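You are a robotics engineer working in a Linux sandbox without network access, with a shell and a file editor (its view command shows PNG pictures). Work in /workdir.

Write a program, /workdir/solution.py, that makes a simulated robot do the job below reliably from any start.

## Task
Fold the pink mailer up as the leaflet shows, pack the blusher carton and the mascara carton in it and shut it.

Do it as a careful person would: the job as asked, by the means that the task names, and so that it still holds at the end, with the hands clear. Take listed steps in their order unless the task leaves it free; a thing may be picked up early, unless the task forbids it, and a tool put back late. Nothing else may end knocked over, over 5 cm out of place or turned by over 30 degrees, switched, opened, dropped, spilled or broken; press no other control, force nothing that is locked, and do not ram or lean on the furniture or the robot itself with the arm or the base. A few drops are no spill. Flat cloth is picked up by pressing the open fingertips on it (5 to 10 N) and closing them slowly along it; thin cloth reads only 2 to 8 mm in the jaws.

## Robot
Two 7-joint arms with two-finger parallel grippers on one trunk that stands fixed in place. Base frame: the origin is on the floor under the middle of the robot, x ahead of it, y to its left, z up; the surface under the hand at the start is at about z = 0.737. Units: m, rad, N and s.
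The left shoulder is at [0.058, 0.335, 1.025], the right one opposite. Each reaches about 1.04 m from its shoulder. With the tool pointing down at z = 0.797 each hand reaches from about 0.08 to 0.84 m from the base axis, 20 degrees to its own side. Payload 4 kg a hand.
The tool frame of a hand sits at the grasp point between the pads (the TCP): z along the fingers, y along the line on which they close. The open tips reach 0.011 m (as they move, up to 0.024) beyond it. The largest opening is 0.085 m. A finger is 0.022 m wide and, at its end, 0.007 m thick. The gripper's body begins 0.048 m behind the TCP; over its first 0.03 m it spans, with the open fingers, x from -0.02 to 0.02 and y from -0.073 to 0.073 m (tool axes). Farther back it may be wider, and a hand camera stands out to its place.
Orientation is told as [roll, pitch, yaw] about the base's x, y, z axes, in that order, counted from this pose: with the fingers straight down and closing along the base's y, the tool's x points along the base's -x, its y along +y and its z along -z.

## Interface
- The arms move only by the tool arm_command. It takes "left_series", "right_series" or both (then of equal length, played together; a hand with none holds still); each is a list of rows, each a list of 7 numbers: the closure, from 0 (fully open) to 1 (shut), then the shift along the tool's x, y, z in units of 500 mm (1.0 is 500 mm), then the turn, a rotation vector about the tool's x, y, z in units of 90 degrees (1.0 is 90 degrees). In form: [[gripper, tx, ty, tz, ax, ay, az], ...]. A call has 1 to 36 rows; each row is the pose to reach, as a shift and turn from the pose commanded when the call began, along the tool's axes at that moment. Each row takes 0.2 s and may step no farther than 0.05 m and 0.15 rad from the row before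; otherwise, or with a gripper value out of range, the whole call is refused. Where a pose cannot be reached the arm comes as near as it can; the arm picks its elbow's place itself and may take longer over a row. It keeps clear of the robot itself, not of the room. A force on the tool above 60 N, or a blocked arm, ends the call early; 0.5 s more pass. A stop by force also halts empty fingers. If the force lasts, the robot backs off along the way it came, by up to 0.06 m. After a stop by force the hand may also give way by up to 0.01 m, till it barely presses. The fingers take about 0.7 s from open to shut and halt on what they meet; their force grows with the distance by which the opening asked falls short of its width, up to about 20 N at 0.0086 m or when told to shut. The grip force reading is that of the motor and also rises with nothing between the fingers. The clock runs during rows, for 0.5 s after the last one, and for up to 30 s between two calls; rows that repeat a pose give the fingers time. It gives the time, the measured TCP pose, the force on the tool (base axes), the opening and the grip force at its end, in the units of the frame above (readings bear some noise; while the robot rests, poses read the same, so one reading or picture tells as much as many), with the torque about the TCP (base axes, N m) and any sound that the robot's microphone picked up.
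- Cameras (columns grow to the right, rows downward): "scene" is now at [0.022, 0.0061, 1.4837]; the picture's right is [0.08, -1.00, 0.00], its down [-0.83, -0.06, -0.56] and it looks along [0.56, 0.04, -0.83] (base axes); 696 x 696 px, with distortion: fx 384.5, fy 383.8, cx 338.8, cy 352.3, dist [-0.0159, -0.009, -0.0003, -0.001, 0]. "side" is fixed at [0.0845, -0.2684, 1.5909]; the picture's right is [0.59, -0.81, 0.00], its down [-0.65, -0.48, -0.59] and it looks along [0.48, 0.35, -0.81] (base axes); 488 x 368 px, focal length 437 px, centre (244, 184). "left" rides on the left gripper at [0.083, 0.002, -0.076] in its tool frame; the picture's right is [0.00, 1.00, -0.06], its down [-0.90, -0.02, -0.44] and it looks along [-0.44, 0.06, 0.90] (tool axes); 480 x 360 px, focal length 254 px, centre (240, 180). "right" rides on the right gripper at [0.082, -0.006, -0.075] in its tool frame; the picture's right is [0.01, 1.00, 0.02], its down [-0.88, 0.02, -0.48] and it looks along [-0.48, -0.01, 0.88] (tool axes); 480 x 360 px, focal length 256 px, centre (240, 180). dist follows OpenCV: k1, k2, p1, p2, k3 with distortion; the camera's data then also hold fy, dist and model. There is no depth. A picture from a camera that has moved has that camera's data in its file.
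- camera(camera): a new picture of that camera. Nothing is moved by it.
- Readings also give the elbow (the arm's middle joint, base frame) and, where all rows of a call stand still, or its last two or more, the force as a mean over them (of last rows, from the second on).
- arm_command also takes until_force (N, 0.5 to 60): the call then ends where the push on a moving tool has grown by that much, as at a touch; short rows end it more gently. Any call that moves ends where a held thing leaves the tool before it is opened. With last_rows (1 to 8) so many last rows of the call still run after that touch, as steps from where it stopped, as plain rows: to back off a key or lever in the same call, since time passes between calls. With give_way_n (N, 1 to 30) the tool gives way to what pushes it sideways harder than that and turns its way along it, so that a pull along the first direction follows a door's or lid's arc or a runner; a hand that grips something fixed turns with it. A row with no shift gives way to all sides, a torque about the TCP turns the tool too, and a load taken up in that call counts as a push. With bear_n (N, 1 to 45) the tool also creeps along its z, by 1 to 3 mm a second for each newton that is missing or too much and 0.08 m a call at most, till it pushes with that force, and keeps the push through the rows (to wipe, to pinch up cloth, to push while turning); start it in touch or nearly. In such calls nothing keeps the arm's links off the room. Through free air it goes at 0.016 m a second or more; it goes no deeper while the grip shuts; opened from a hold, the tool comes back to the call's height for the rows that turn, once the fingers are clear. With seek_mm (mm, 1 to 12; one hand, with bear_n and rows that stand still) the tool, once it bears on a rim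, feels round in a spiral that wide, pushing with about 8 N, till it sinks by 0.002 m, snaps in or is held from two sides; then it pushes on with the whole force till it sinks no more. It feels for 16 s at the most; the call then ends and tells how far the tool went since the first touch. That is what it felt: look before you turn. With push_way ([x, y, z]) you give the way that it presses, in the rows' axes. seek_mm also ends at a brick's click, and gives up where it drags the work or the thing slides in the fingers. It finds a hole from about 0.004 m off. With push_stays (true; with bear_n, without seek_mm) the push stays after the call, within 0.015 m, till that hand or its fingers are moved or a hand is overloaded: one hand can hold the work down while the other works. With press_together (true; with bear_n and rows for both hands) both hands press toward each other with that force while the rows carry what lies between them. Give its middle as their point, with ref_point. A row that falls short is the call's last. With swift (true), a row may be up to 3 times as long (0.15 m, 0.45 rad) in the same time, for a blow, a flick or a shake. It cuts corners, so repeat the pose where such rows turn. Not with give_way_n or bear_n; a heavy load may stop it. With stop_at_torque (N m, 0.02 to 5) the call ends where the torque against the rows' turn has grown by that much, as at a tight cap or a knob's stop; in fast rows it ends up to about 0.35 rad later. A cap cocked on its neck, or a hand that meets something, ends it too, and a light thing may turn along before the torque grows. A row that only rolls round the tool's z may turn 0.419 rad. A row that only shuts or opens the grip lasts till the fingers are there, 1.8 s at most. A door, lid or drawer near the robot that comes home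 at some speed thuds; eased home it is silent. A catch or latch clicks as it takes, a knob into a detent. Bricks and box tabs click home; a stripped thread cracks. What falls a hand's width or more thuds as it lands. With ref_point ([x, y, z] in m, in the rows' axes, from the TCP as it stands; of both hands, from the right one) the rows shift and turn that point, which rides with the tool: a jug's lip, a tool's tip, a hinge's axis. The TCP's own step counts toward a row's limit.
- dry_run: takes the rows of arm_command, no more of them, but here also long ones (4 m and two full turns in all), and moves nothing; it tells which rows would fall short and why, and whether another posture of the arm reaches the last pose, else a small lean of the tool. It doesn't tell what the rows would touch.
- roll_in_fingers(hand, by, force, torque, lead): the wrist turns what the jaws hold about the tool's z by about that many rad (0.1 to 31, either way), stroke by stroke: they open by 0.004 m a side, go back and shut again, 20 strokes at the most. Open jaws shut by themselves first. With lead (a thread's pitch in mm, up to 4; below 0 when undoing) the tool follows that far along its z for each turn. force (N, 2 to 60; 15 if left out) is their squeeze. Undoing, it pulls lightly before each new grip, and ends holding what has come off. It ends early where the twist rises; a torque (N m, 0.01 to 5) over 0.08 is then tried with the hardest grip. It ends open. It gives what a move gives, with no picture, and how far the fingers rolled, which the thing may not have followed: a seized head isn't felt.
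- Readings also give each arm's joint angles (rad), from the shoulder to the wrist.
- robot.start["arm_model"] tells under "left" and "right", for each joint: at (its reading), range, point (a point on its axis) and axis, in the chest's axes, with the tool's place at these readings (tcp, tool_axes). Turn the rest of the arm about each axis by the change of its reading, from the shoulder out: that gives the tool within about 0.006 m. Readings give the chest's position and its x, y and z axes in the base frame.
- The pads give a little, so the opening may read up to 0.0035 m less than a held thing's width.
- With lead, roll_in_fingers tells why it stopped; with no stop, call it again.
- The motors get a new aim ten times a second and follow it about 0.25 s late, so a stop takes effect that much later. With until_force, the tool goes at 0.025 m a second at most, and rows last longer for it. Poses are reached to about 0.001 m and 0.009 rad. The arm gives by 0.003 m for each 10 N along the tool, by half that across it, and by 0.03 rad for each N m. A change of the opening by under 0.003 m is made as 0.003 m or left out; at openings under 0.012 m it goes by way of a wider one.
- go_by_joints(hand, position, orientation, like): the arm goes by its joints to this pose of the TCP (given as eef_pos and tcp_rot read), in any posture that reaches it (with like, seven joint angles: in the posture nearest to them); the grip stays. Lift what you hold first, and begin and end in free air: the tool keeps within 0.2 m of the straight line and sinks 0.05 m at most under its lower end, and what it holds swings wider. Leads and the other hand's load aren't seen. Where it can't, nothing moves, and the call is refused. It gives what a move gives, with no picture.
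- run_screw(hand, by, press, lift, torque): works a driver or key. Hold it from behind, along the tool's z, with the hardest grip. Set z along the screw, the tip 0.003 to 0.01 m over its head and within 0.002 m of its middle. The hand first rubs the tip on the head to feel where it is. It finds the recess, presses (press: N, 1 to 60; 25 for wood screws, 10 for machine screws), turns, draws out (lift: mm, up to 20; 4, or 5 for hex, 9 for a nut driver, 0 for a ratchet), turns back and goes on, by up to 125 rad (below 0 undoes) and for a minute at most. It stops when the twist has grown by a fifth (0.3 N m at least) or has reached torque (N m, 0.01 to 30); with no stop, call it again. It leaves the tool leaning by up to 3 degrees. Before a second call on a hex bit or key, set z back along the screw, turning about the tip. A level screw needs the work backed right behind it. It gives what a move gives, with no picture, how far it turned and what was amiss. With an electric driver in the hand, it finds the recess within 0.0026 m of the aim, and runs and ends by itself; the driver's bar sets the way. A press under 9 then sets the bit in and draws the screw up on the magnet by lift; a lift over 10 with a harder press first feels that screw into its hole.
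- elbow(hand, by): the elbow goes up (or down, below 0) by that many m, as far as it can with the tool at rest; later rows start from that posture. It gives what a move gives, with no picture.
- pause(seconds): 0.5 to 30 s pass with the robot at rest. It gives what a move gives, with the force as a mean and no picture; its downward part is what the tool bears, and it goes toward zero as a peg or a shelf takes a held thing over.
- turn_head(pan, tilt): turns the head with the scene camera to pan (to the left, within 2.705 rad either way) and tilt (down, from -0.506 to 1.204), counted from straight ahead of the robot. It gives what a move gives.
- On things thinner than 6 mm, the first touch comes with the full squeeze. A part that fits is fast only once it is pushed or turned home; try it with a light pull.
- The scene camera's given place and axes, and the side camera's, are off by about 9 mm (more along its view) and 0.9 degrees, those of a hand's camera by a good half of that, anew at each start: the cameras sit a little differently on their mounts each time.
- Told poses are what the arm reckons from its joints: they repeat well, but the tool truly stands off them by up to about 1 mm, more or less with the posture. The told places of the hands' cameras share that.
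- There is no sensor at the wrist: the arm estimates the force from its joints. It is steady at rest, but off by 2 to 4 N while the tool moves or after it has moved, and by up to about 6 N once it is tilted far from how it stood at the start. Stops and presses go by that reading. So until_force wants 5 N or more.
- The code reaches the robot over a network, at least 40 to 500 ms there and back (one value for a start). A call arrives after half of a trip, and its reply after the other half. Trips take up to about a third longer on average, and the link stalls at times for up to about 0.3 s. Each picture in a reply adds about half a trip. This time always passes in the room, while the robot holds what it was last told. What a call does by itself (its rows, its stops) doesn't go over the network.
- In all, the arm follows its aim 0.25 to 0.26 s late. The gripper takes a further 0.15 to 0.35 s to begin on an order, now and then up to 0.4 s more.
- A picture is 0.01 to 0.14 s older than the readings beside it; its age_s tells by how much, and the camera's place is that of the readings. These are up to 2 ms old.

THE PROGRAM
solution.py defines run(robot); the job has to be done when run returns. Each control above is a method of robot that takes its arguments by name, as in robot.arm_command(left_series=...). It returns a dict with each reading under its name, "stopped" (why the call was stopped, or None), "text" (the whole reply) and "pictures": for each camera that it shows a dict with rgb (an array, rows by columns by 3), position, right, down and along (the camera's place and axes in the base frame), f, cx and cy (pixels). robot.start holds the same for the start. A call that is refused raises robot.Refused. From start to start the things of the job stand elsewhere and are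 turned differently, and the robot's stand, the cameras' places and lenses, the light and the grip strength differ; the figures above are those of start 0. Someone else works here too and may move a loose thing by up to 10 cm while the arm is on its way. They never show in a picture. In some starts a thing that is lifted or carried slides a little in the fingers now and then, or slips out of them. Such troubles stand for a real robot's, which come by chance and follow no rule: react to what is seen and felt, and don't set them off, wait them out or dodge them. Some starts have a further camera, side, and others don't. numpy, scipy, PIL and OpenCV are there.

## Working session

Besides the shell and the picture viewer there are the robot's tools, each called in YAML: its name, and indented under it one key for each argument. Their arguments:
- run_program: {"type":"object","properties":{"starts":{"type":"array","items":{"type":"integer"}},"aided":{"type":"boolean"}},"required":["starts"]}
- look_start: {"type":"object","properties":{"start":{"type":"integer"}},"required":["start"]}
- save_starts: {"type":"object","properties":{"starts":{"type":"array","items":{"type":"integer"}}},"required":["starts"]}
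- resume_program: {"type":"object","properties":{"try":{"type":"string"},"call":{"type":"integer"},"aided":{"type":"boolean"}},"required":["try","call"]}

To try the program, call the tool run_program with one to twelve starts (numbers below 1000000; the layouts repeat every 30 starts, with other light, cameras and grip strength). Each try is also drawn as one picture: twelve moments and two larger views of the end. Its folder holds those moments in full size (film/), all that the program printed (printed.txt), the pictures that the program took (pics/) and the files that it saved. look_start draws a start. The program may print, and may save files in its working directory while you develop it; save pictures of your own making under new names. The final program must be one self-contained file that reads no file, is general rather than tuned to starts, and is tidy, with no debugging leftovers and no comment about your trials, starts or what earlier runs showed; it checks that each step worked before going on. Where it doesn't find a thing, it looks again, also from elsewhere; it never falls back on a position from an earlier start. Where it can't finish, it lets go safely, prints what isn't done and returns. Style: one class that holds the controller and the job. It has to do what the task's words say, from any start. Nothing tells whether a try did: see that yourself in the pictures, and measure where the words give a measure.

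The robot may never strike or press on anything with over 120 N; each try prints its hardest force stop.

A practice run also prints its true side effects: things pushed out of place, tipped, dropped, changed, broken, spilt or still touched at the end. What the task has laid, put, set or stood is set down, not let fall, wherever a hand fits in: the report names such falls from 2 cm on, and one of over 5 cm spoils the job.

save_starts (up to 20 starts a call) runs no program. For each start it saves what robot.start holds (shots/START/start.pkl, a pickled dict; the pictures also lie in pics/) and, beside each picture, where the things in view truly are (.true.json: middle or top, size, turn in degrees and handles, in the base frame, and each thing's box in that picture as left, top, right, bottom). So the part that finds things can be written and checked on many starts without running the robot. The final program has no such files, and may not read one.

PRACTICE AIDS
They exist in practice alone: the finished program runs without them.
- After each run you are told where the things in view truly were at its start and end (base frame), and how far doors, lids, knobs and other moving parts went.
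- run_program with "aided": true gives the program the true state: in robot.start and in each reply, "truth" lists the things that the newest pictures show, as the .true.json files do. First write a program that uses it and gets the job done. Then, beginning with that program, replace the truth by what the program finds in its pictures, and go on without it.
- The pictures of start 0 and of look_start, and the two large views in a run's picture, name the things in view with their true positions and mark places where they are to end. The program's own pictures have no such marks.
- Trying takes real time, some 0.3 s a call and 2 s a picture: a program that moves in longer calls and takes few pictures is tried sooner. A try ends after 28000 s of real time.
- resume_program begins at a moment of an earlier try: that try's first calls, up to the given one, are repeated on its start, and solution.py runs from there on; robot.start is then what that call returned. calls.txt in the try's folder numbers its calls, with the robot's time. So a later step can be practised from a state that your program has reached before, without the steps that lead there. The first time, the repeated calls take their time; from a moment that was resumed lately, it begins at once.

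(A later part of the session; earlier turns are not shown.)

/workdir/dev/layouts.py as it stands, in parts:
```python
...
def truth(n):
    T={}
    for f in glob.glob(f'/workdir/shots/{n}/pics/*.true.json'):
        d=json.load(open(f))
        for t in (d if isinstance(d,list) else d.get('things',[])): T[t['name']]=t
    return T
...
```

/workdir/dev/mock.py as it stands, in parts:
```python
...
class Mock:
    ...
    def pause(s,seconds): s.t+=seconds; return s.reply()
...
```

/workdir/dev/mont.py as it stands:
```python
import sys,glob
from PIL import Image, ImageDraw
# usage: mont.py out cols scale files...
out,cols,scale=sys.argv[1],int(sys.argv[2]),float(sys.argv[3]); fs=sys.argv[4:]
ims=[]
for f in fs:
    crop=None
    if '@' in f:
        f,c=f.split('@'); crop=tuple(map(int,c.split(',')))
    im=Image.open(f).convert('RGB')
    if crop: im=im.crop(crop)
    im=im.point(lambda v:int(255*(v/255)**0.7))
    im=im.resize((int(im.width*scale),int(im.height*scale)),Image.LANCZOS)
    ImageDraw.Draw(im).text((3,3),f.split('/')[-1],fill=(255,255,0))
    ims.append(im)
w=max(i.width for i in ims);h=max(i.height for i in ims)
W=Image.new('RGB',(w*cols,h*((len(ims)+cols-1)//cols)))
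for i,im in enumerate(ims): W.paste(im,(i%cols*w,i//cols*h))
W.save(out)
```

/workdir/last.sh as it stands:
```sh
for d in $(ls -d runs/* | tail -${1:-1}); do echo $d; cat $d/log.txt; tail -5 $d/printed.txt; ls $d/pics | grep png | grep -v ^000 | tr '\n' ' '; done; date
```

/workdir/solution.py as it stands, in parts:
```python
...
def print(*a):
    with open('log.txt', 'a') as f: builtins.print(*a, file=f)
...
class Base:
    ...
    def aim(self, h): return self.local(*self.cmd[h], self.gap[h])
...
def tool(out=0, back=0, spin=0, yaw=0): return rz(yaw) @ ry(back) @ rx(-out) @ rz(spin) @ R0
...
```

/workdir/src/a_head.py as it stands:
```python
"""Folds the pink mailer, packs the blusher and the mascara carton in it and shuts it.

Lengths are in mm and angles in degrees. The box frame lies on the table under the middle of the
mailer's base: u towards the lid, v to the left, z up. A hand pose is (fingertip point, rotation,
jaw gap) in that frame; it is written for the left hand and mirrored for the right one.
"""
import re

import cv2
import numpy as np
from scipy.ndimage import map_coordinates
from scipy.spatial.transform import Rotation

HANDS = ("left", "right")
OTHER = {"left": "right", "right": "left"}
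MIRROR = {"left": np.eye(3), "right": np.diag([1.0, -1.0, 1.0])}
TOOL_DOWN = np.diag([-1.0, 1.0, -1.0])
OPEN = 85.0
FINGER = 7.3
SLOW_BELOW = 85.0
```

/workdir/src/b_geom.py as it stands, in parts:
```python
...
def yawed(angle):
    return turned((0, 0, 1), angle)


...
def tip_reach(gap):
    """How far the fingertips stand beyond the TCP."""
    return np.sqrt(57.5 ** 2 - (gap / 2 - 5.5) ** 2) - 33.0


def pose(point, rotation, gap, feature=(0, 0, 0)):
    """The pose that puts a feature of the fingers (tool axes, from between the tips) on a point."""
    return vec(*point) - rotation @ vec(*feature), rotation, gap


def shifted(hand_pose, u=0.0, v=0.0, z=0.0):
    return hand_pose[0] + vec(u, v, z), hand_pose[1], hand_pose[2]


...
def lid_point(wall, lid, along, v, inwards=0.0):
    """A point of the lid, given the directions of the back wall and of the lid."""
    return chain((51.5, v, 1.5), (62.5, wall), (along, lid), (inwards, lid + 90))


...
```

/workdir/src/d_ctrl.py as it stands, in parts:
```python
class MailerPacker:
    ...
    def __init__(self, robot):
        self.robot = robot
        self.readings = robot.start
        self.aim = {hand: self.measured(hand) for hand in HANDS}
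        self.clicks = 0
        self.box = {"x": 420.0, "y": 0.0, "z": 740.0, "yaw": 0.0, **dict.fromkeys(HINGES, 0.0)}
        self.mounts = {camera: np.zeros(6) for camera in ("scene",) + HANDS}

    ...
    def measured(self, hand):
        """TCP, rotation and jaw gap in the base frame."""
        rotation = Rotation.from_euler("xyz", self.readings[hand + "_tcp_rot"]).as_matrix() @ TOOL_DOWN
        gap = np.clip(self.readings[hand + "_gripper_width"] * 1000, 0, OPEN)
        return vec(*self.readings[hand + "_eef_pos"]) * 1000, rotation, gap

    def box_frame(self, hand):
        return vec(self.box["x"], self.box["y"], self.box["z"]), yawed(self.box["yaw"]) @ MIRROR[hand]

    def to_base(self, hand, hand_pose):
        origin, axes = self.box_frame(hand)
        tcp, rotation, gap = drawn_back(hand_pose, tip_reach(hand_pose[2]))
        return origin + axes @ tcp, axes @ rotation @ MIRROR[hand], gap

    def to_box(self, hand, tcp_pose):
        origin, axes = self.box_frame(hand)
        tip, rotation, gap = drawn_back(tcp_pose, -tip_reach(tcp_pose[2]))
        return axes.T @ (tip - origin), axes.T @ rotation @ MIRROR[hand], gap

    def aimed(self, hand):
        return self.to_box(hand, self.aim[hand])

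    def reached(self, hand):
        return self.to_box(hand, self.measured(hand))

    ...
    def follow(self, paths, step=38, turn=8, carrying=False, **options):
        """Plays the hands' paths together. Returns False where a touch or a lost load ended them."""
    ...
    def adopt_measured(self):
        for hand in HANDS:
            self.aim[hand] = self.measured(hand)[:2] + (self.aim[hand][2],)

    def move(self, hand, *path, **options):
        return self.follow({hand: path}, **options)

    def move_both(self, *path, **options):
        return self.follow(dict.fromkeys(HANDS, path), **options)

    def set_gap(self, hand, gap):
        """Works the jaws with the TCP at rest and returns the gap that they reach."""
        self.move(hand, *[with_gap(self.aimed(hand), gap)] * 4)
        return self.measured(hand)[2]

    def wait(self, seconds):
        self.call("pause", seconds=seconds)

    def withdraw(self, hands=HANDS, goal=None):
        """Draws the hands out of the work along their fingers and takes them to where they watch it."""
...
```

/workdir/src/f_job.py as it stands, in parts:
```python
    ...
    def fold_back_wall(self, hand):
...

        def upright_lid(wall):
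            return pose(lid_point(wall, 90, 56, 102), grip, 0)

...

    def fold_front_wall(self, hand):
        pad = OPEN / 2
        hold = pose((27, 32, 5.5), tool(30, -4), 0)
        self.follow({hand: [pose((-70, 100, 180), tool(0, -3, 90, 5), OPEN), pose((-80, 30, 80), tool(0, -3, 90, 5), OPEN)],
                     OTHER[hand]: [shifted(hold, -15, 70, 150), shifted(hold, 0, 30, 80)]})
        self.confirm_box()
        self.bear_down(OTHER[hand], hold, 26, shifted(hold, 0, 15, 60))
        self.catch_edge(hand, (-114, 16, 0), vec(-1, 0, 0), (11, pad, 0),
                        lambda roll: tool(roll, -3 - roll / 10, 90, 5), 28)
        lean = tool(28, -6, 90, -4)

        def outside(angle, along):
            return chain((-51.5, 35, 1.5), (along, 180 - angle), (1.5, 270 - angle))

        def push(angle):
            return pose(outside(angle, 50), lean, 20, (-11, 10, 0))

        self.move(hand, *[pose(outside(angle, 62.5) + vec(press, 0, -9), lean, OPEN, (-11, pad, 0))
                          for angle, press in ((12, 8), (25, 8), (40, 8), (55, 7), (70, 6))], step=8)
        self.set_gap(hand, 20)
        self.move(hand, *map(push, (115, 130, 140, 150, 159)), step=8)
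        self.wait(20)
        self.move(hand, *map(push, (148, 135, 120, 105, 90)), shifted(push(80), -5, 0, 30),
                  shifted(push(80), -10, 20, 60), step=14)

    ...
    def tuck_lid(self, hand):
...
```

```bash
cd /workdir && python dev/mont.py v/all.png 5 0.55 $(for i in $(seq 0 19); do echo shots/$i/pics/000_scene.png; done) && cat dev/base.py | head -150
```

```text
import numpy as np, pickle, json
from scipy.spatial.transform import Rotation as Rot
R0 = np.diag([-1.0, 1.0, -1.0])
HANDS = ('left', 'right')
def rz(d): return Rot.from_euler('z', d, degrees=True).as_matrix()
def ry(d): return Rot.from_euler('y', d, degrees=True).as_matrix()
def rx(d): return Rot.from_euler('x', d, degrees=True).as_matrix()
def V(*a): return np.array(a, float)
def sind(a): return np.sin(np.radians(a))
def cosd(a): return np.cos(np.radians(a))
np.set_printoptions(precision=1, suppress=True, linewidth=200)
SHORT = {'front wall':'F','back wall':'B','lid':'LID','tuck flap':'T','left lid wing':'lW','right lid wing':'rW','left front ear':'lFE','right front ear':'rFE','left back ear':'lBE','right back ear':'rBE','left outer wall':'lO','left wall top':'lT','left inner wall':'lI','right outer wall':'rO','right wall top':'rT','right inner wall':'rI'}
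import builtins
def print(*a):
    with open('log.txt', 'a') as f: builtins.print(*a, file=f)
def reach(gap):
    """mm by which the tips stand beyond the TCP."""
    return 11 + np.sqrt(57.5**2 - (gap / 2 - 5.5)**2) - 44.0

class Halt(Exception): pass
class Base:
    """Poses: (tip position in mm in the work frame, rotation in the work frame, gap in mm)."""
    def __init__(self, robot):
        self.robot = robot
        self.r = robot.start
        self.truth = {}
        self.cmd = {}
        self.gap = {}
        self.n = 0
        self.log = []
        self.O = np.zeros(3); self.M = np.eye(3)
        self.take(robot.start); self.n = 0
        if 'left_eef_pos' not in self.r: self.call('pause', seconds=0.5)
        for h in HANDS:
            self.sync(h)
            self.gap[h] = float(np.clip(self.r[h + '_gripper_width'] * 1000, 0, 85))
            if self.gap[h] < 4: self.gap[h] = 0.0
    def call(self, name, **k):
        return self.take(getattr(self.robot, name)(**k))
    def take(self, r):
        self.n += 1
        if 'left_eef_pos' in r: self.r = r
        self.fresh = set()
        for t in r.get('truth') or []:
            self.truth[t['name']] = t; self.fresh.add(t['name'])
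        self.log.append({k: v for k, v in r.items() if k != 'pictures'})
        return r
    def save(self):
        pickle.dump(self.log, open('log.pkl', 'wb'))
    def frame_truth(self, z=None):
        m = self.truth['pink mailer']
        self.O = V(m['centre'][0], m['centre'][1], m['foot_top_z'][0]) * 1000
        if z is not None: self.O[2] = z
        self.M = rz(m['yaw'] + 90)
    def tcp(self, h):
        return V(*self.r[h + '_eef_pos']) * 1000, Rot.from_euler('xyz', self.r[h + '_tcp_rot']).as_matrix() @ R0
    def sync(self, *hs):
        for h in hs: self.cmd[h] = self.tcp(h)
    def local(self, p, R, gap):
        return self.M.T @ (p + R[:, 2] * reach(gap) - self.O), self.M.T @ R, gap
    def at(self, h): return self.local(*self.tcp(h), self.r[h + '_gripper_width'] * 1000)
    def aim(self, h): return self.local(*self.cmd[h], self.gap[h])
    def force(self, h): return self.M.T @ V(*self.r[h + '_force'])
    def go(self, step=30, turn=7, dry=False, opts={}, **paths):
        paths = {h: ([w] if isinstance(w, tuple) else list(w)) for h, w in paths.items()}
        K = max(len(w) for w in paths.values())
        rows = {h: [] for h in paths}
        last = {h: self.aim(h) for h in paths}
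        for k in range(K):
            nxt = {h: w[min(k, len(w) - 1)] for h, w in paths.items()}
            n = 1
            for h in paths:
                a = Rot.from_matrix(last[h][1].T @ nxt[h][1]).magnitude()
                d = np.linalg.norm(V(*nxt[h][0]) - last[h][0])
                n = max(n, int(np.ceil(d / step - 1e-6)), int(np.ceil(np.degrees(a) / turn - 1e-6)), int(np.ceil(abs(nxt[h][2] - last[h][2]) / 20)))
            for h in paths:
                p0, Ra, g0 = last[h]; p1, Rb, g1 = nxt[h]; p1 = V(*p1)
                w = Rot.from_matrix(Ra.T @ Rb).as_rotvec()
                for i in range(1, n + 1):
                    s = i / n
                    R = self.M @ Ra @ Rot.from_rotvec(w * s).as_matrix(); g = g0 + (g1 - g0) * s
                    rows[h].append((self.O + self.M @ (p0 + (p1 - p0) * s) - R[:, 2] * reach(g), R, g))
                last[h] = (p1, Rb, g1)
        N = len(next(iter(rows.values())))
        for i in range(0, N, 36):
            a = {}
            for h in paths:
                p0, Ra = self.cmd[h]
                a[h + '_series'] = [[float(np.clip(1 - g / 85, 0, 1))] + [float(x) for x in np.r_[Ra.T @ (p - p0) / 500, Rot.from_matrix(Ra.T @ R).as_rotvec() / (np.pi / 2)]] for p, R, g in rows[h][i:i + 36]]
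            if dry:
                return self.call('dry_run', **a)
            r = self.call('arm_command', **a, **opts)
            for h in paths:
                p, R, g = rows[h][min(i + 35, N - 1)]
                self.cmd[h] = (p, R); self.gap[h] = g
            extra = [l for l in r['text'].split('\n') if not l.startswith(('t:', 'left_', 'right_', 'chest', 'head', 'left joints', 'right joints', 'stops so far'))]
            if extra: print('   !', self.n, extra)
            if r['stopped']:
                self.sync(*paths)
                if 'left the tool' in r['stopped']: return self.go(**{h: w[-1] for h, w in paths.items()})
                if not opts: self.say('STOP'); raise Halt()
                return r
        return r
    def state(self):
        now = {v: self.truth['pink mailer ' + k]['now'] for k, v in SHORT.items() if 'pink mailer ' + k in self.fresh}
        shown = self.__dict__.setdefault('shown', {})
        new = {k: a for k, a in now.items() if abs(a - shown.get(k, 0)) > 1.5}; shown.update(new)
        s = ' '.join(f'{k}={a:.0f}' for k, a in new.items())
        if 'pink mailer' in self.fresh:
            m = self.truth['pink mailer']
            s += f" | box {self.M.T @ (V(*m['centre']) * 1000 - self.O)} y{m['yaw'] + 90 - np.degrees(np.arctan2(self.M[1, 0], self.M[0, 0])):.0f} t{m['tilt']}"
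        return s
    def say(self, tag='', hands=HANDS):
        print(f'#{self.n} {tag}', *[f"{h[0].upper()}{self.at(h)[0]} f{self.force(h)}" for h in hands], self.state())
    def pic(self, *cams):
        for c in cams:
            try: r = self.call('camera', camera=c)
            except self.robot.Refused: return None
        return r['pictures'][c]

def run(robot):
    b = Base(robot)
    try: main(b)
    except Halt: b.pic('scene')
    finally: b.save()
def put(P, R, gap, feat=(0,0,0)):
    return (V(*P) - R @ V(*feat), R, gap)
def low(pose):
    p,R,g=pose
    return min((p+R@V(x,y,0))[2] for x in (-11,11) for y in (-g/2-7.3,g/2+7.3))
def onto(pose,z=0.0):
    return (pose[0]+V(0,0,z-low(pose)),pose[1],pose[2])
def ang(b,k):
    return b.truth['pink mailer '+{v:k for k,v in SHORT.items()}[k]]['now']
def tool(out=0, back=0, spin=0, yaw=0): return rz(yaw) @ ry(back) @ rx(-out) @ rz(spin) @ R0
FL = np.diag([1.0, -1.0, 1.0])
def mir(h, w):
    if h == 'left': return w
    if isinstance(w, tuple): return (FL @ V(*w[0]), FL @ w[1] @ FL, w[2])
    return [mir(h, x) for x in w]
def other(h): return 'left' if h == 'right' else 'right'
def mv(b, h, w, **k): return b.go(**{h: mir(h, w)}, **k)
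def mv2(b, h, w, w2, **k): return b.go(**{h: mir(h, w), other(h): mir(other(h), w2)}, **k)
def up(w, *d): return (V(*w[0]) + (V(*d) if len(d) == 3 else V(0, 0, d[0])), w[1], w[2])
def gp(w, g): return (w[0], w[1], g)

def grip(w, g): return (V(*w[0]) + w[1][:, 2] * (reach(g) - reach(w[2])), w[1], g)

def unload(b, *hs):
    b.go(**{h: up(b.aim(h), 20) for h in hs}); b.sync(*hs)
```

View /workdir/v/all.png

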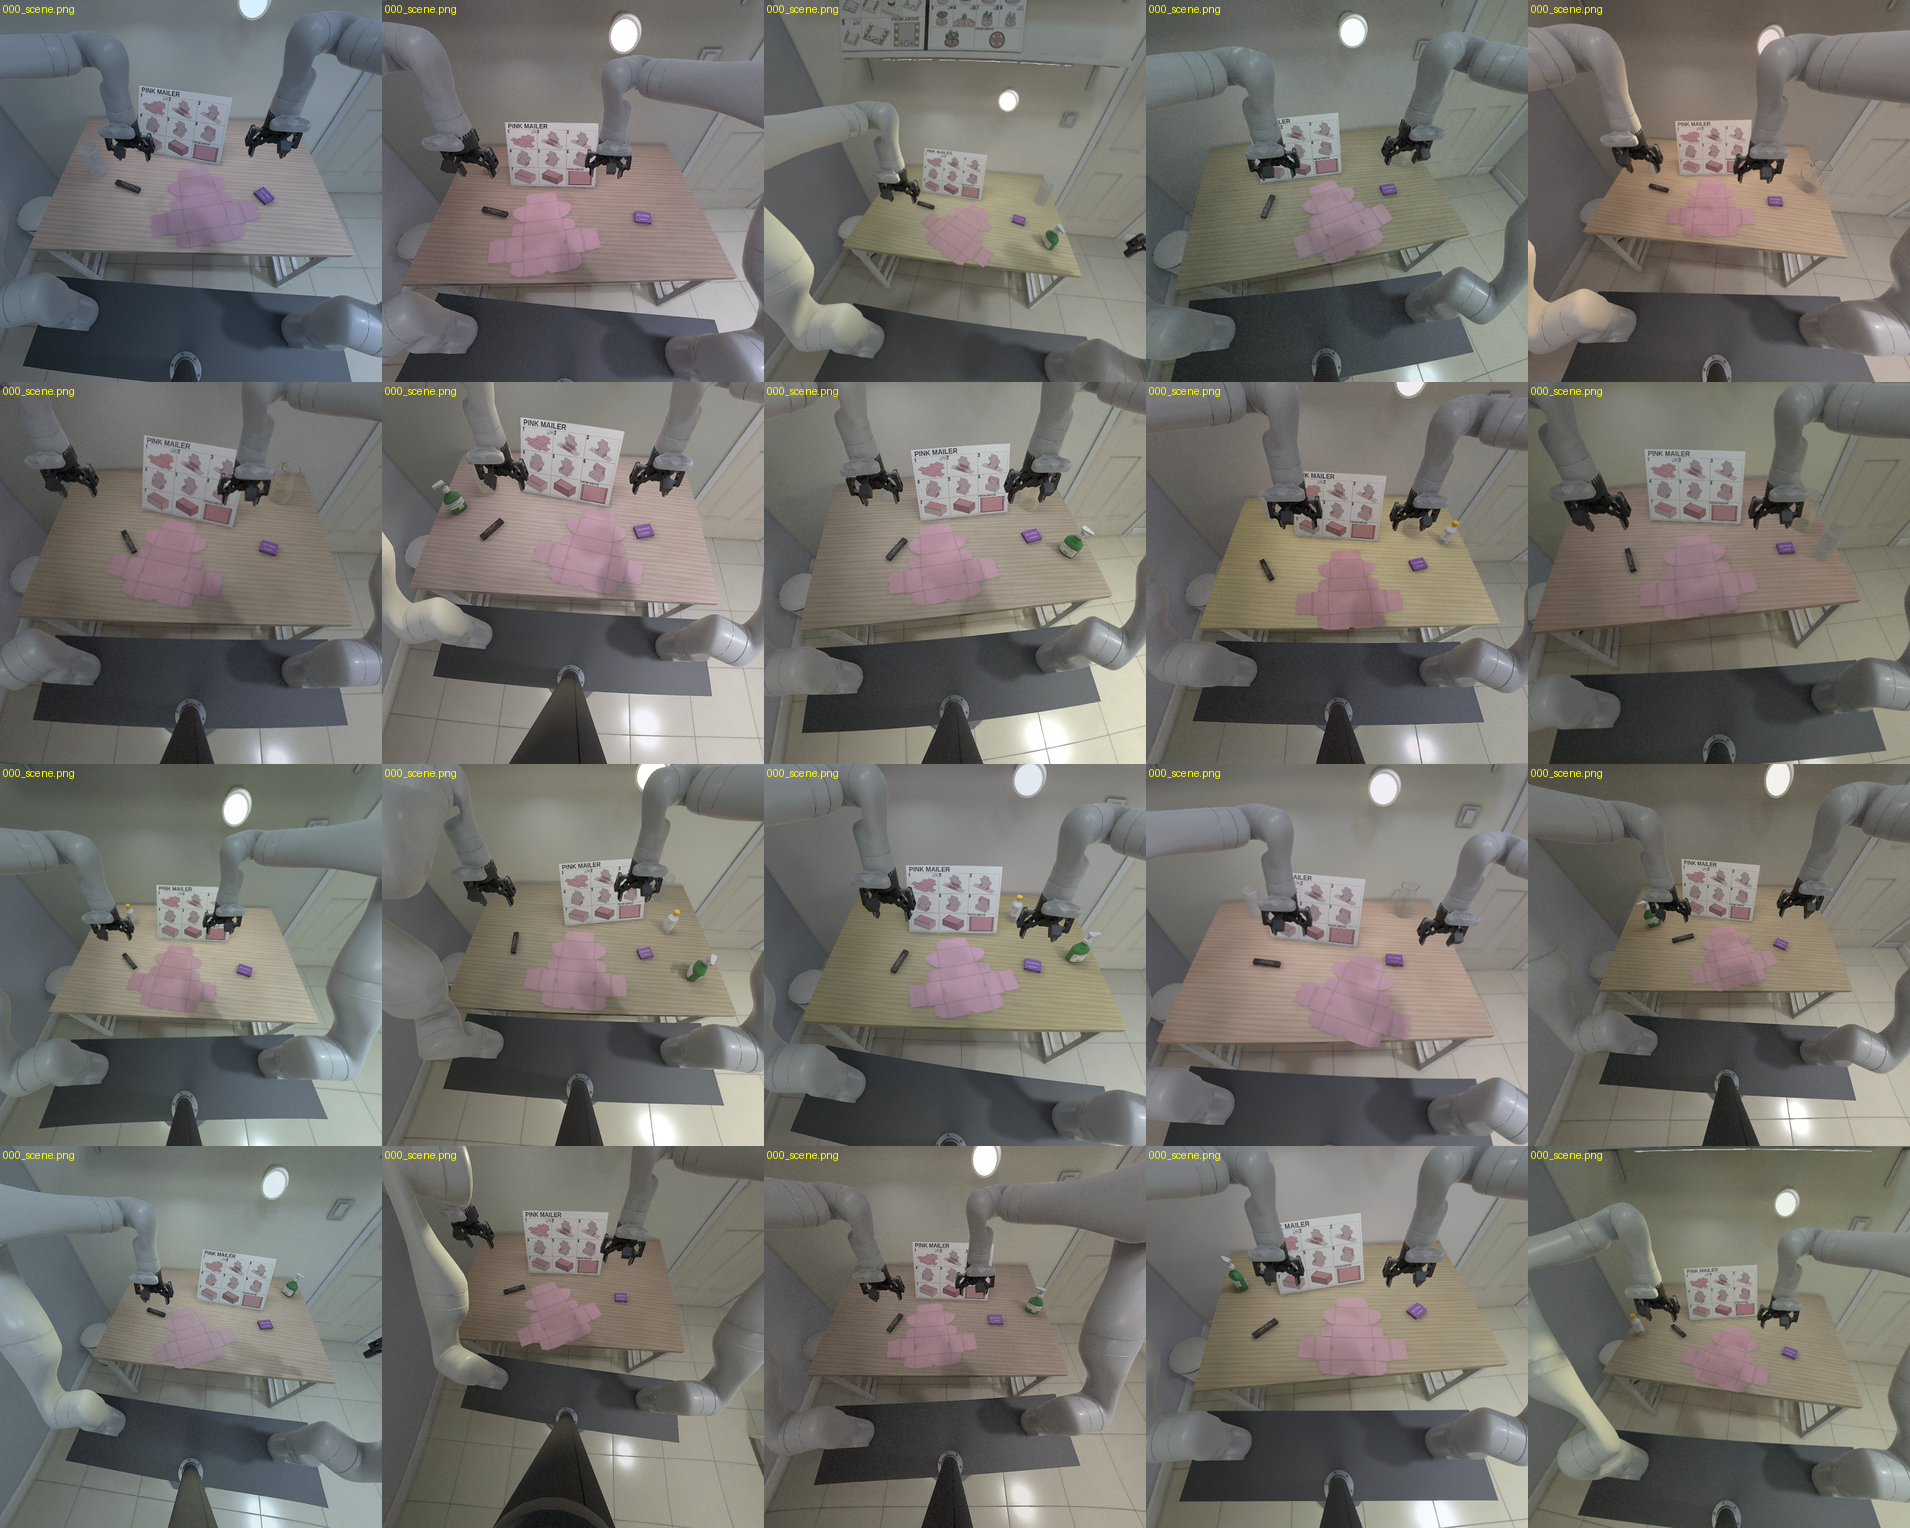

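```bash
cd /workdir && python dev/mont.py v/leaf.png 2 4.5 shots/6/pics/000_scene.png@240,55,450,235 shots/9/pics/000_scene.png@200,110,410,275 && ls v runs/*/pics | head -120
```

```text
runs/002_start0/pics:
000_left.json
000_left.png
000_right.json
000_right.png
000_scene.json
000_scene.png
000_side.json
000_side.png
002_right.json
002_right.png
005_right.json
005_right.png
007_right.json
007_right.png
010_right.json
010_right.png
012_right.json
012_right.png
015_right.json
015_right.png
017_right.json
017_right.png
018_scene.json
018_scene.png

runs/003_start7/pics:
000_left.json
000_left.png
000_right.json
000_right.png
000_scene.json
000_scene.png
000_side.json
000_side.png
002_right.json
002_right.png
005_right.json
005_right.png
007_right.json
007_right.png
009_right.json
009_right.png
012_right.json
012_right.png
014_right.json
014_right.png
016_scene.json
016_scene.png

runs/004_start7/pics:
000_left.json
000_left.png
000_right.json
000_right.png
000_scene.json
000_scene.png
000_side.json
000_side.png
022_scene.json
022_scene.png
023_right.json
023_right.png
024_side.json
024_side.png
032_scene.json
032_scene.png
033_right.json
033_right.png
034_side.json
034_side.png

runs/005_start7/pics:
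000_left.json
000_left.png
000_right.json
000_right.png
000_scene.json
000_scene.png
000_side.json
000_side.png
027_scene.json
027_scene.png
028_right.json
028_right.png
029_side.json
029_side.png
037_scene.json
037_scene.png
038_right.json
038_right.png
039_side.json
039_side.png

runs/006_start7/pics:
000_left.json
000_left.png
000_right.json
000_right.png
000_scene.json
000_scene.png
000_side.json
000_side.png
024_scene.json
024_scene.png
025_right.json
025_right.png
026_side.json
026_side.png

runs/007_start7/pics:
000_left.json
000_left.png
000_right.json
000_right.png
000_scene.json
000_scene.png
000_side.json
000_side.png
006_right.json
```

View /workdir/v/leaf.png

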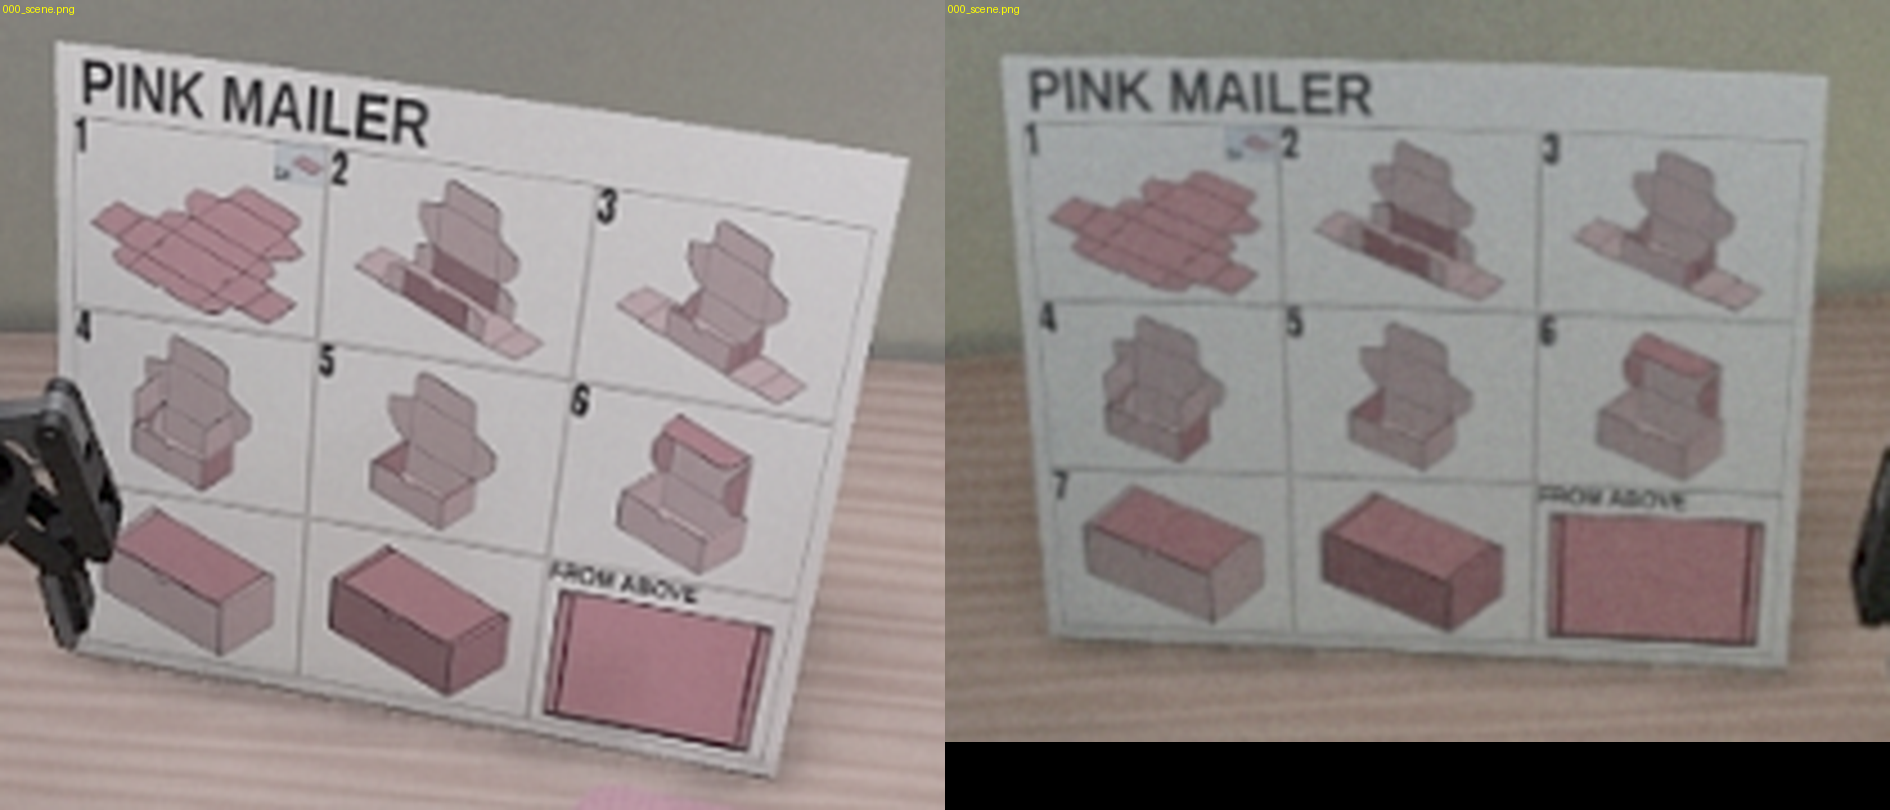

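```bash
cd /workdir && cat > src/c_model.py <<'EOF'


def blank_panels():
    """The die cut: name -> (parent panel, point on the hinge, hinge axis, outline), all lying flat."""
    def whole(*half):
        return list(half) + [(u, -v) for u, v in reversed(half)]

    panels = {
        "base": (None, (0, 0), (0, 0), whole((-51.5, 88), (51.5, 88))),
        "front": ("base", (-51.5, 0), (0, 1),
                  whole((-51.5, 84.7), (-114, 84.7), (-114, 11), (-108.5, 9.5), (-104.5, 5.5), (-103, 0.1))),
        "back": ("base", (51.5, 0), (0, -1), whole((51.5, 84.7), (114, 84.7))),
        "lid": ("back", (114, 0), (0, -1), whole((114, 77), (213.5, 77))),
        "flap": ("lid", (213.5, 0), (0, -1), whole((213.5, 72.5), (252, 72.5), (261, 70), (268, 63), (271, 54))),
    }
    ear = vec((55, 84.7), (55, 127), (59, 131), (97, 131), (110.5, 108), (112, 84.7))
    wing = [(116, 77), (118, 87), (122.5, 97), (129, 106), (139, 116), (150, 124.5), (161, 131), (190.5, 131), (209.5, 77)]
    inner = [(-50, 157.7), (50, 157.7), (46, 220), (9, 220), (8, 222.5), (-8, 222.5), (-9, 220), (-46, 220)]
    for side, sign in zip(HANDS, (1, -1)):
        for name, parent, outline in (("front ear", "front", ear * (-1, 1)), ("back ear", "back", ear), ("wing", "lid", wing),
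                                      ("outer", "base", [(-53, 88), (53, 88), (53, 151.5), (-53, 151.5)]),
                                      ("top", side + " outer", [(-50, 151.5), (50, 151.5), (50, 157.7), (-50, 157.7)]),
                                      ("inner", side + " top", inner)):
            panels[f"{side} {name}"] = parent, (0, sign * outline[0][1]), (sign, 0), vec(*outline) * (1, sign)
    return {name: (parent, vec(*hinge, 1.5), vec(*axis, 0), vec(*outline))
            for name, (parent, hinge, axis, outline) in panels.items()}


PANELS = blank_panels()
HINGES = list(PANELS)[1:]
EOF
cat > src/g_pack.py <<'EOF'

    # ---------------------------------------------------------------- packing

    def over_carton(self, hand, name, height, gap):
        """The pose over a carton in which the jaws close across the mascara or along the blusher."""
        carton = self.cartons[name]
        origin, axes = self.box_frame(hand)
        u, v, _ = axes.T @ (vec(carton["x"], carton["y"], 0) - origin)
        along = axes.T @ yawed(carton["yaw"])[:, 0]
        spin = np.degrees(np.arctan2(along[1], along[0])) + (0 if name == "mascara" else 90)
        least = -50 if name == "mascara" else -70
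        return pose((u, v, height), tool(spin=(spin - least) % 180 + least), gap)

    def pick_carton(self, hand, name):
        span = self.cartons[name]["width" if name == "mascara" else "length"]
        wide = min(OPEN, span + 30)
        self.move(hand, self.over_carton(hand, name, 130, wide), self.over_carton(hand, name, 60, wide))
        self.look_at_carton(hand, name)
        self.move(hand, self.over_carton(hand, name, 35, wide))
        if not self.move(hand, self.over_carton(hand, name, GRIP_HEIGHT + tip_reach(span) - tip_reach(wide), wide),
                         step=5, until_force=8):
            raise RuntimeError(f"the fingers landed on the {name}")
        for gap in np.arange(span + 3, span - 10, -3.05):
            if self.set_gap(hand, gap) > gap + 2:
                return
        raise RuntimeError(f"the fingers missed the {name}")

    def place_carton(self, hand, name, u):
        gap = self.aimed(hand)[2]
        goal = pose((u, 0, GRIP_HEIGHT + 3), tool(spin=90 if name == "mascara" else 0), gap)
        lifted = shifted(self.aimed(hand), z=15)
        beside = shifted(goal, -u, 190, 12)
        if not self.move(hand, lifted, beside, shifted(beside, z=68), shifted(goal, z=80), shifted(goal, z=68),
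                         step=22, carrying=True):
            raise RuntimeError(f"the {name} slipped out of the fingers")
        self.note("carried", [hand])
        self.move(hand, goal, step=5, until_force=8, carrying=True)
        self.note("down", [hand])
        self.set_gap(hand, min(OPEN, self.measured(hand)[2] + 8))
        self.move(hand, shifted(self.aimed(hand), z=25), step=8)
        self.move(hand, shifted(self.aimed(hand), z=55))

    def push_back(self, hand, start, end):
        """Pushes what lies in the box towards the back wall with the sides of both fingers."""
        pusher = pose((start - 11, 0, 7), tool(), 50)
        self.move(hand, shifted(pusher, z=85), shifted(pusher, z=30))
        if self.move(hand, pusher, step=5, until_force=8):
            self.move(hand, shifted(pusher, end - start), step=5)
        self.move(hand, shifted(self.aimed(hand), -4, 0, 4), shifted(self.aimed(hand), -8, 0, 85))
EOF
cat > src/h_top.py <<'EOF'

    # ---------------------------------------------------------------- the job

    def ready_arms(self):
        """Lifts the hands clear of everything and brings both arms into their working posture."""
        self.follow({hand: [shifted(self.aimed(hand), z=max(0, 1090 - self.aim[hand][0][2]))] for hand in HANDS})
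        for hand in HANDS:
            self.call("go_by_joints", hand=hand, position=(MIRROR[hand] @ (0.4, 0.3, 1.09)).tolist(),
                      orientation=[0.0, 0.0, 0.0], like=POSTURE)
        self.adopt_measured()

    def slide_blank(self, x, y):
        """Presses both hands on the blank, which also tells the table's height, and slides it straight."""
        touch = pose((-5, 120, 3), tool(), 0)
        self.move_both(shifted(touch, z=90), shifted(touch, z=25))
        self.confirm_box()
        self.move_both(shifted(touch, z=12))
        self.move_both(shifted(touch, z=-7), step=4)
        self.note("pressed")
        if min(map(self.load, HANDS)) < 5:
            raise RuntimeError("the fingers did not reach the blank")
        self.box["z"] += np.mean([self.reached(hand)[0][2] for hand in HANDS]) - 3
        start, goal = dict(self.box), {"x": x, "y": y, "yaw": 0.0}
        stations = []
        for part in np.linspace(0, 1, 7):
            self.box.update({key: start[key] + (goal[key] - start[key]) * part for key in goal})
            stations.append({hand: self.to_base(hand, shifted(touch, z=-5)) for hand in HANDS})
        self.follow({hand: [self.to_box(hand, station[hand]) for station in stations] for hand in HANDS}, step=10)
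        self.note("slid")
        self.move_both(shifted(touch, z=20))
EOF
python - <<'EOF'
import re
p='/workdir/src/a_head.py'; s=open(p).read()
s+="GRIP_HEIGHT = 6.0\nPOSTURE = [-0.4, 0.6, -1.0, 1.5, 0.5, 1.3, 2.4]\n"; open(p,'w').write(s)
p='/workdir/src/f_job.py'; s=open(p).read()
old=s[s.index("        def upright_lid(wall):"):s.index("    def fold_front_wall")]
new='''        def by_lid(wall, lid=90, gap=0):
            return pose(lid_point(wall, lid, 56, 102), tool(30, 90 - lid, 90), gap)

        self.move(hand, *[by_lid(88)] * 3)
        if self.measured(hand)[2] < 1.2:
            raise RuntimeError("the lid did not come up between the fingers")
        self.move(hand, *map(by_lid, (110, 125, 135, 145, 152, 158)), step=7)
        self.wait(20)
        self.move(hand, *map(by_lid, (145, 135, 120, 105)), by_lid(92, 101), step=9)
        self.wait(2)
        self.move(hand, by_lid(88, 80), *[by_lid(88, 78, 70)] * 2, shifted(by_lid(88, 78, 70), 10, 40, 70), step=15)

'''
open(p,'w').write(s.replace(old,new))
p='/workdir/src/d_ctrl.py'; s=open(p).read()
s=s.replace('''        self.mounts = {''','''        self.cartons = {}
        self.mounts = {''')
open(p,'w').write(s)
EOF
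cat > dev/aided.py <<'EOF'


import pickle, traceback, builtins
NAMES={'front':'front wall','back':'back wall','lid':'lid','flap':'tuck flap'}
for s_ in HANDS: NAMES.update({f'{s_} front ear':f'{s_} front ear',f'{s_} back ear':f'{s_} back ear',f'{s_} wing':f'{s_} lid wing',f'{s_} outer':f'{s_} outer wall',f'{s_} top':f'{s_} wall top',f'{s_} inner':f'{s_} inner wall'})
def short(k): return {'front':'F','back':'B','lid':'LID','flap':'T'}.get(k) or k[0]+''.join(w[0].upper() for w in k.split()[1:])
def log(*a):
    with open('log.txt','a') as f: builtins.print(*a,file=f)
np.set_printoptions(precision=0,suppress=True,linewidth=200)
def ints(a): return '['+' '.join(f'{x:.0f}' for x in a)+']'
class Logged(MailerPacker):
    def __init__(s,robot):
        s.n=0; s.hist=[]; s.truth={}; s.shown={}; s.tag=''
        if 'left_eef_pos' not in robot.start: robot.start=robot.pause(seconds=0.5)
        super().__init__(robot); s.take(robot.start,'start',{})
    def take(s,r,control,a):
        for t in r.get('truth') or []: s.truth[t['name']]=dict(t,n=s.n)
        s.hist.append(dict({k:v for k,v in r.items() if k!='pictures'},n=s.n,control=control,tag=s.tag,camera=a.get('camera'),box=dict(s.box)))
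    def call(s,control,**a):
        r=super().call(control,**a); s.n+=1; s.take(r,control,a)
        if control!='camera':
            extra=[l[:110] for l in r['text'].split('\n') if not l.startswith(('t:','left_','right_','chest','head','left joints','right joints','stops so far'))]
            if extra and control=='arm_command': log('   !',s.n,extra)
            with open('trace.txt','a') as f: builtins.print(f'#{s.n} t{r["t"]:.0f} {s.tag}',*[s.handtext(h) for h in HANDS],s.state('trace'),file=f)
        return r
    def handtext(s,h):
        p,R,g=s.reached(h); return f"{h[0].upper()}{ints(p)} g{g:.1f}/{s.readings[h+'_gripper_force']:.0f} f{ints(s.box_frame(h)[1].T@s.readings[h+'_force'])}"
    def true_box(s):
        m=s.truth['pink mailer']; b={'x':m['centre'][0]*1000,'y':m['centre'][1]*1000,'yaw':(m['yaw']+90+90)%180-90}
        b.update({k:s.truth['pink mailer '+v]['now'] for k,v in NAMES.items() if 'pink mailer '+v in s.truth}); return b
    def state(s,key='log'):
        if 'pink mailer' not in s.truth: return ''
        b=s.true_box(); shown=s.shown.setdefault(key,{})
        new={k:b[k] for k in NAMES if k in b and abs(b[k]-shown.get(k,0))>2.5}; shown.update(new); m=s.truth['pink mailer']
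        return ' '.join(f'{short(k)}={a:.0f}' for k,a in new.items())+f" |off {ints([b[k]-s.box[k] for k in ('x','y','yaw')])}"+(f" tilt{m['tilt']}" if m['tilt'] else '')
    def carton_text(s):
        b=s.true_box(); out=''
        for k in ('mascara','blusher'):
            t=s.truth.get(k+' carton')
            if t: out+=f" {k}{ints(yawed(-b['yaw'])@(vec(*t['centre'])*1000-(b['x'],b['y'],s.box['z'])))}y{t['yaw']-b['yaw']:.0f}t{t['tilt']}"
        return out
    def note(s,tag,hands=HANDS): log(f'#{s.n} t{s.readings["t"]:.0f} {tag}',*[s.handtext(h) for h in hands],s.state())
    def save(s): pickle.dump(s.hist,open('hist.pkl','wb'))
class Aided(Logged):
    def look(s,cams=('scene',)+HANDS):
        for c in cams: s.call('camera',camera=c)
        s.note('look '+s.tag,[]); s.box.update(s.true_box())
        for k in ('mascara','blusher'):
            t=s.truth.get(k+' carton')
            if t: s.cartons[k]=dict(x=t['centre'][0]*1000,y=t['centre'][1]*1000,yaw=t['yaw'],length=t['size'][0]*1000,width=t['size'][1]*1000)
    def confirm_box(s): s.look(HANDS)
    def look_at_carton(s,hand,name): s.look([hand])
    def pack(s):
        s.tag='mascara'; s.pick_carton('left','mascara'); s.note('picked',['left']); s.place_carton('left','mascara',0); s.look(['left']); log(s.carton_text())
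        s.push_back('left',-17,22); s.look(['left']); log(s.carton_text()); s.withdraw(); s.look()
        s.tag='blusher'; s.pick_carton('right','blusher'); s.note('picked',['right']); s.place_carton('right','blusher',18-s.cartons['blusher']['width']/2); s.look(['right']); log(s.carton_text())
        s.withdraw(); s.look()
def run(robot):
    c=Aided(robot)
    try: main(c)
    except Exception as e:
        log('FAILED',c.tag,traceback.format_exc()[-300:] if not isinstance(e,RuntimeError) else e); c.note('at'); c.call('camera',camera='scene')
    finally: c.save()
EOF
cat > dev/m_pack.py <<'EOF'
def main(c):
    c.box['z']=749; c.look(['scene']); c.note('start')
    c.move('left',shifted(c.aimed('left'),z=20)); c.move('right',shifted(c.aimed('right'),z=20)); c.adopt_measured()
    c.withdraw(); c.look(); c.pack()
    c.tag='tuck'; c.tuck_lid('right'); c.withdraw(); c.look(); log(c.carton_text())
EOF
cat > mk.sh <<'EOF'
# usage: sh mk.sh dev/aided.py dev/m_x.py  -> solution.py ; no args -> final
cat src/[a-h]_*.py "$@" > solution.py; [ $# = 0 ] && cat src/z_run.py >> solution.py; python -m py_compile solution.py && wc -l solution.py
EOF
sh mk.sh dev/aided.py dev/m_pack.py; tail -12 runs/028*/log.txt; cat dev/e11.py; head -5 runs/030*/log.txt
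```

```text
640 solution.py
#12 wing rW=97 | box [-1.7 -3.2  2. ] y0 t1
#13 lidfree  | box [-1.7 -3.2  1. ] y0 t0
#17 lidhold R[ 91.7 -45.  135.3] f[ 1.2 -1.8  7.1] LID=-24 T=3 | box [-12.9  -2.1   8. ] y1 t8
0.0032
#18 behind L[112.4 114.   96.4] f[-2.1 -2.9 -1.8]  | box [-12.9  -2.1   9. ] y1 t8
#19 top L[ 63.8  44.5 123.5] f[-3.1 -2.8 -2.1] lW=168 lFE=89 | box [-12.9  -2.1   9. ] y0 t9
#21 wing lW=97 | box [-12.9  -2.1   9. ] y0 t9
#24 flap pinch R[112.5 -45.2 169.9] f[0.8 0.9 2.4] LID=-31 | box [-9.9 -1.9  4. ] y0 t3
#26 hold L[-5.4 90.  59.8] f[-0.6  0.4 -1.5] F=89 LID=-33 | box [-7.7 -3.7  2. ] y1 t0
#27 flap over L[-4.4 89.8 61.1] f[0.5 0.  0. ] R[113.5 -45.7 146.4] f[ 1.4 -2.9  2.7] LID=-47 T=90 | box [-8.7 -3.8  6. ] y1 t5
#30 flap R[ 81.5 -70.5 224.1] f[2.4 1.5 1.2] LID=-33 T=51 | box [-4.2 -9.4  1. ] y3 t0
#31 end L[-5.5 89.2 59.8] f[-1.4 -1.4  0.2] R[ 81.5 -70.5 224.1] f[2.4 1.5 1.2]  | box [-4.2 -9.4  1. ] y3 t0
def main(b):
    b.pic('scene'); b.frame_truth(749); h='right'
    park(b,'left')
    R=tool(0,0)
    mv(b,h,[((75,20,120),R,85),((75,20,25),R,85)])
    mv(b,h,((0,20,25),tool(0,0,0,40),85),step=6,turn=3); mv(b,h,((10,20,150),tool(0,0,0,40),85)); b.pic('scene'); b.say('end')
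#4 hold L[-24.3  98.3  56.2] f[-1.7 -1.  10.6] F=90 B=90 LID=-33 T=51 lW=97 rW=97 lBE=90 lO=90 lT=91 lI=89 rT=94 rI=85 | box [0. 0. 1.] y0 t0
0.0308
#5 hold L[-24.1  98.3  55.9] f[-3.   2.3 19.7] lT=92 lI=87 | box [0. 0. 1.] y0 t0
0.0312
#6 hold L[-24.   98.4  55.1] f[-4.3  5.2 30.4] lT=94 | box [ 0. -1.  1.] y0 t0
```

resume_program:
  try: "028_start18"
  call: 146
  aided: true

```text
start 18: the program ran to its end; ended at 450 s after 59 calls; force stops 0; side effects: none; picture: runs/032_start18/film.png
truly, at the start (base frame, m): pink mailer middle [0.404, -0.059, 0.75], turned -92.0 degrees; blusher carton middle [0.593, -0.36, 0.757], turned -52.0 degrees; pink mailer inside top [0.408, -0.059, 0.752], turned -92.0 degrees; mascara carton middle [0.501, 0.312, 0.758], turned 134.0 degrees; pink mailer right back ear middle [0.483, -0.169, 0.75], turned to 0.0 degrees (shut 90.0, open 0.0); pink mailer right lid wing middle [0.565, -0.164, 0.75], turned to 0.0 degrees (shut 90.0, open 0.0); pink mailer right wall top middle [0.4, -0.214, 0.75], turned to -0.0 degrees (shut 90.0, open 0.0); pink mailer left inner wall middle [0.409, 0.129, 0.75], turned to -0.0 degrees (shut 90.0, open 0.0); pink mailer right outer wall middle [0.401, -0.179, 0.75], turned to -0.0 degrees (shut 90.0, open 0.0); pink mailer right inner wall middle [0.399, -0.248, 0.75], turned to -0.0 degrees (shut 90.0, open 0.0); pink mailer left wall top middle [0.408, 0.096, 0.75], turned to -0.0 degrees (shut 90.0, open 0.0); pink mailer left back ear middle [0.488, 0.046, 0.75], turned to 0.0 degrees (shut 90.0, open 0.0); pink mailer left lid wing middle [0.571, 0.036, 0.75], turned to 0.0 degrees (shut 90.0, open 0.0); pink mailer back wall middle [0.487, -0.062,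 0.75], turned to -0.0 degrees (shut 90.0, open 0.0); pink mailer left outer wall middle [0.407, 0.061, 0.75], turned to -0.0 degrees (shut 90.0, open 0.0); pink mailer lid middle [0.568, -0.064, 0.75], turned to -0.0 degrees (shut 90.0, open 0.0)
truly, at the end (base frame, m): pink mailer middle [0.403, -0.094, 0.75], turned -97.0 degrees; blusher carton middle [0.392, -0.094, 0.76], turned -98.0 degrees; mascara carton middle [0.44, -0.08, 0.761], turned -97.0 degrees; pink mailer left wall top middle [0.414, -0.01, 0.813], turned to 94.2 degrees (shut 90.0, open 0.0); pink mailer right wall top middle [0.392, -0.179, 0.813], turned to 94.0 degrees (shut 90.0, open 0.0); pink mailer left outer wall middle [0.414, -0.006, 0.782], turned to 89.6 degrees (shut 90.0, open 0.0); pink mailer left lid wing middle [0.414, -0.021, 0.788], turned to 97.1 degrees (shut 90.0, open 0.0); pink mailer left inner wall middle [0.413, -0.013, 0.782], turned to 85.1 degrees (shut 90.0, open 0.0); pink mailer right outer wall middle [0.392, -0.182, 0.782], turned to 89.6 degrees (shut 90.0, open 0.0); pink mailer right lid wing middle [0.395, -0.168, 0.788], turned to 97.0 degrees (shut 90.0, open 0.0); pink mailer right inner wall middle [0.393, -0.175, 0.782], turned to 85.4 degrees (shut 90.0, open 0.0); pink mailer lid middle [0.403, -0.094, 0.811], turned to 91.5 degrees (shut 90.0, open 0.0); pink mailer back wall middle [0.453, -0.101, 0.782], turned to 91.2 degrees (shut 90.0, open 0.0); pink mailer tuck flap middle [0.354, -0.088, 0.781], turned to 88.1 degrees (shut 90.0, open 0.0); pink mailer front wall middle [0.351, -0.087, 0.782], turned to 89.2 degrees (shut 90.0, open 0.0); mailer leaflet middle [0.836, 0.09, 0.882], turned -78.0 degrees
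truly, parts that move: pink mailer right back ear turns from 90 (shut) to 0 (open) degrees: 0 at the start, 0 to 89.4 on the way, 89.4 at the end; pink mailer right lid wing turns from 90 (shut) to 0 (open) degrees: 0 at the start, 0 to 97.2 on the way, 97 at the end; pink mailer right wall top turns from 90 (shut) to 0 (open) degrees: -0 at the start, -0 to 94 on the way, 94 at the end; pink mailer left inner wall turns from 90 (shut) to 0 (open) degrees: -0 at the start, -0 to 88.6 on the way, 85.1 at the end; pink mailer right outer wall turns from 90 (shut) to 0 (open) degrees: -0 at the start, -0 to 89.6 on the way, 89.6 at the end; pink mailer right inner wall turns from 90 (shut) to 0 (open) degrees: -0 at the start, -0 to 85.4 on the way, 85.4 at the end; pink mailer left wall top turns from 90 (shut) to 0 (open) degrees: -0 at the start, -0 to 94.2 on the way, 94.2 at the end; pink mailer left back ear turns from 90 (shut) to 0 (open) degrees: 0 at the start, 0 to 89.4 on the way, 89.4 at the end
```

```bash
cd /workdir && sh last.sh
```

```text
runs/032_start18
#1 t347 look  F=90 B=90 LID=-33 T=51 lBE=89 lW=97 lO=90 lT=91 lI=89 rW=97 rT=94 rI=85 |off [-18 -74 -2]
#1 t347 start L[4 99 60] g0.0/29 f[-1 -1 0] R[83 65 224] g60.8/0 f[2 -1 1]  |off [0 0 0]
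#7 t352 look  rBE=89 rO=90 |off [0 0 0]
#9 t356 look mascara  |off [0 0 0]
#14 t364 picked L[87 389 7] g23.9/8 f[-0 -0 1]  |off [0 0 0]
#15 t372 carried L[0 -0 77] g23.9/8 f[-0 -1 0]  |off [2 -30 -4]
   ! 16 ['stopped in row 10 (left hand): the force on the tool changed by as much as was asked; the commanded pose now l']
#16 t374 down L[0 0 40] g23.6/8 f[1 -0 2]  |off [2 -29 -4]
#20 t378 look mascara lFE=89 |off [2 -29 -4]
 mascara[-5 27 42]y-86t32 blusher[215 -236 8]y-46t0
#25 t389 look mascara  |off [0 0 -1]
 mascara[34 19 12]y-89t0 blusher[219 -232 8]y-45t0
#29 t391 look mascara rFE=89 |off [0 0 0]
#31 t395 look blusher  |off [0 0 0]
#36 t402 picked R[219 232 6] g73.2/6 f[0 -1 2]  |off [0 0 0]
#37 t408 carried R[-11 -0 78] g73.2/5 f[-1 0 2]  |off [0 0 0]
#38 t412 down R[-11 0 9] g73.2/6 f[1 -1 2]  |off [0 0 0]
#42 t416 look blusher  |off [0 0 0]
 mascara[34 19 12]y-89t0 blusher[-10 -1 11]y-90t0
#46 t419 look blusher  |off [0 0 0]
#59 t450 look tuck LID=92 T=88 lT=94 lI=85 |off [-1 9 0]
 mascara[35 18 12]y-90t0 blusher[-11 -1 11]y-91t0
183_scene.png 187_scene.png 188_left.png 189_right.png 191_left.png 203_left.png 208_left.png 211_scene.png 212_left.png 213_right.png 215_right.png 227_right.png 229_scene.png 230_left.png 231_right.png 243_scene.png 244_left.png 245_right.png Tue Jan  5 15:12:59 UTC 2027
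```

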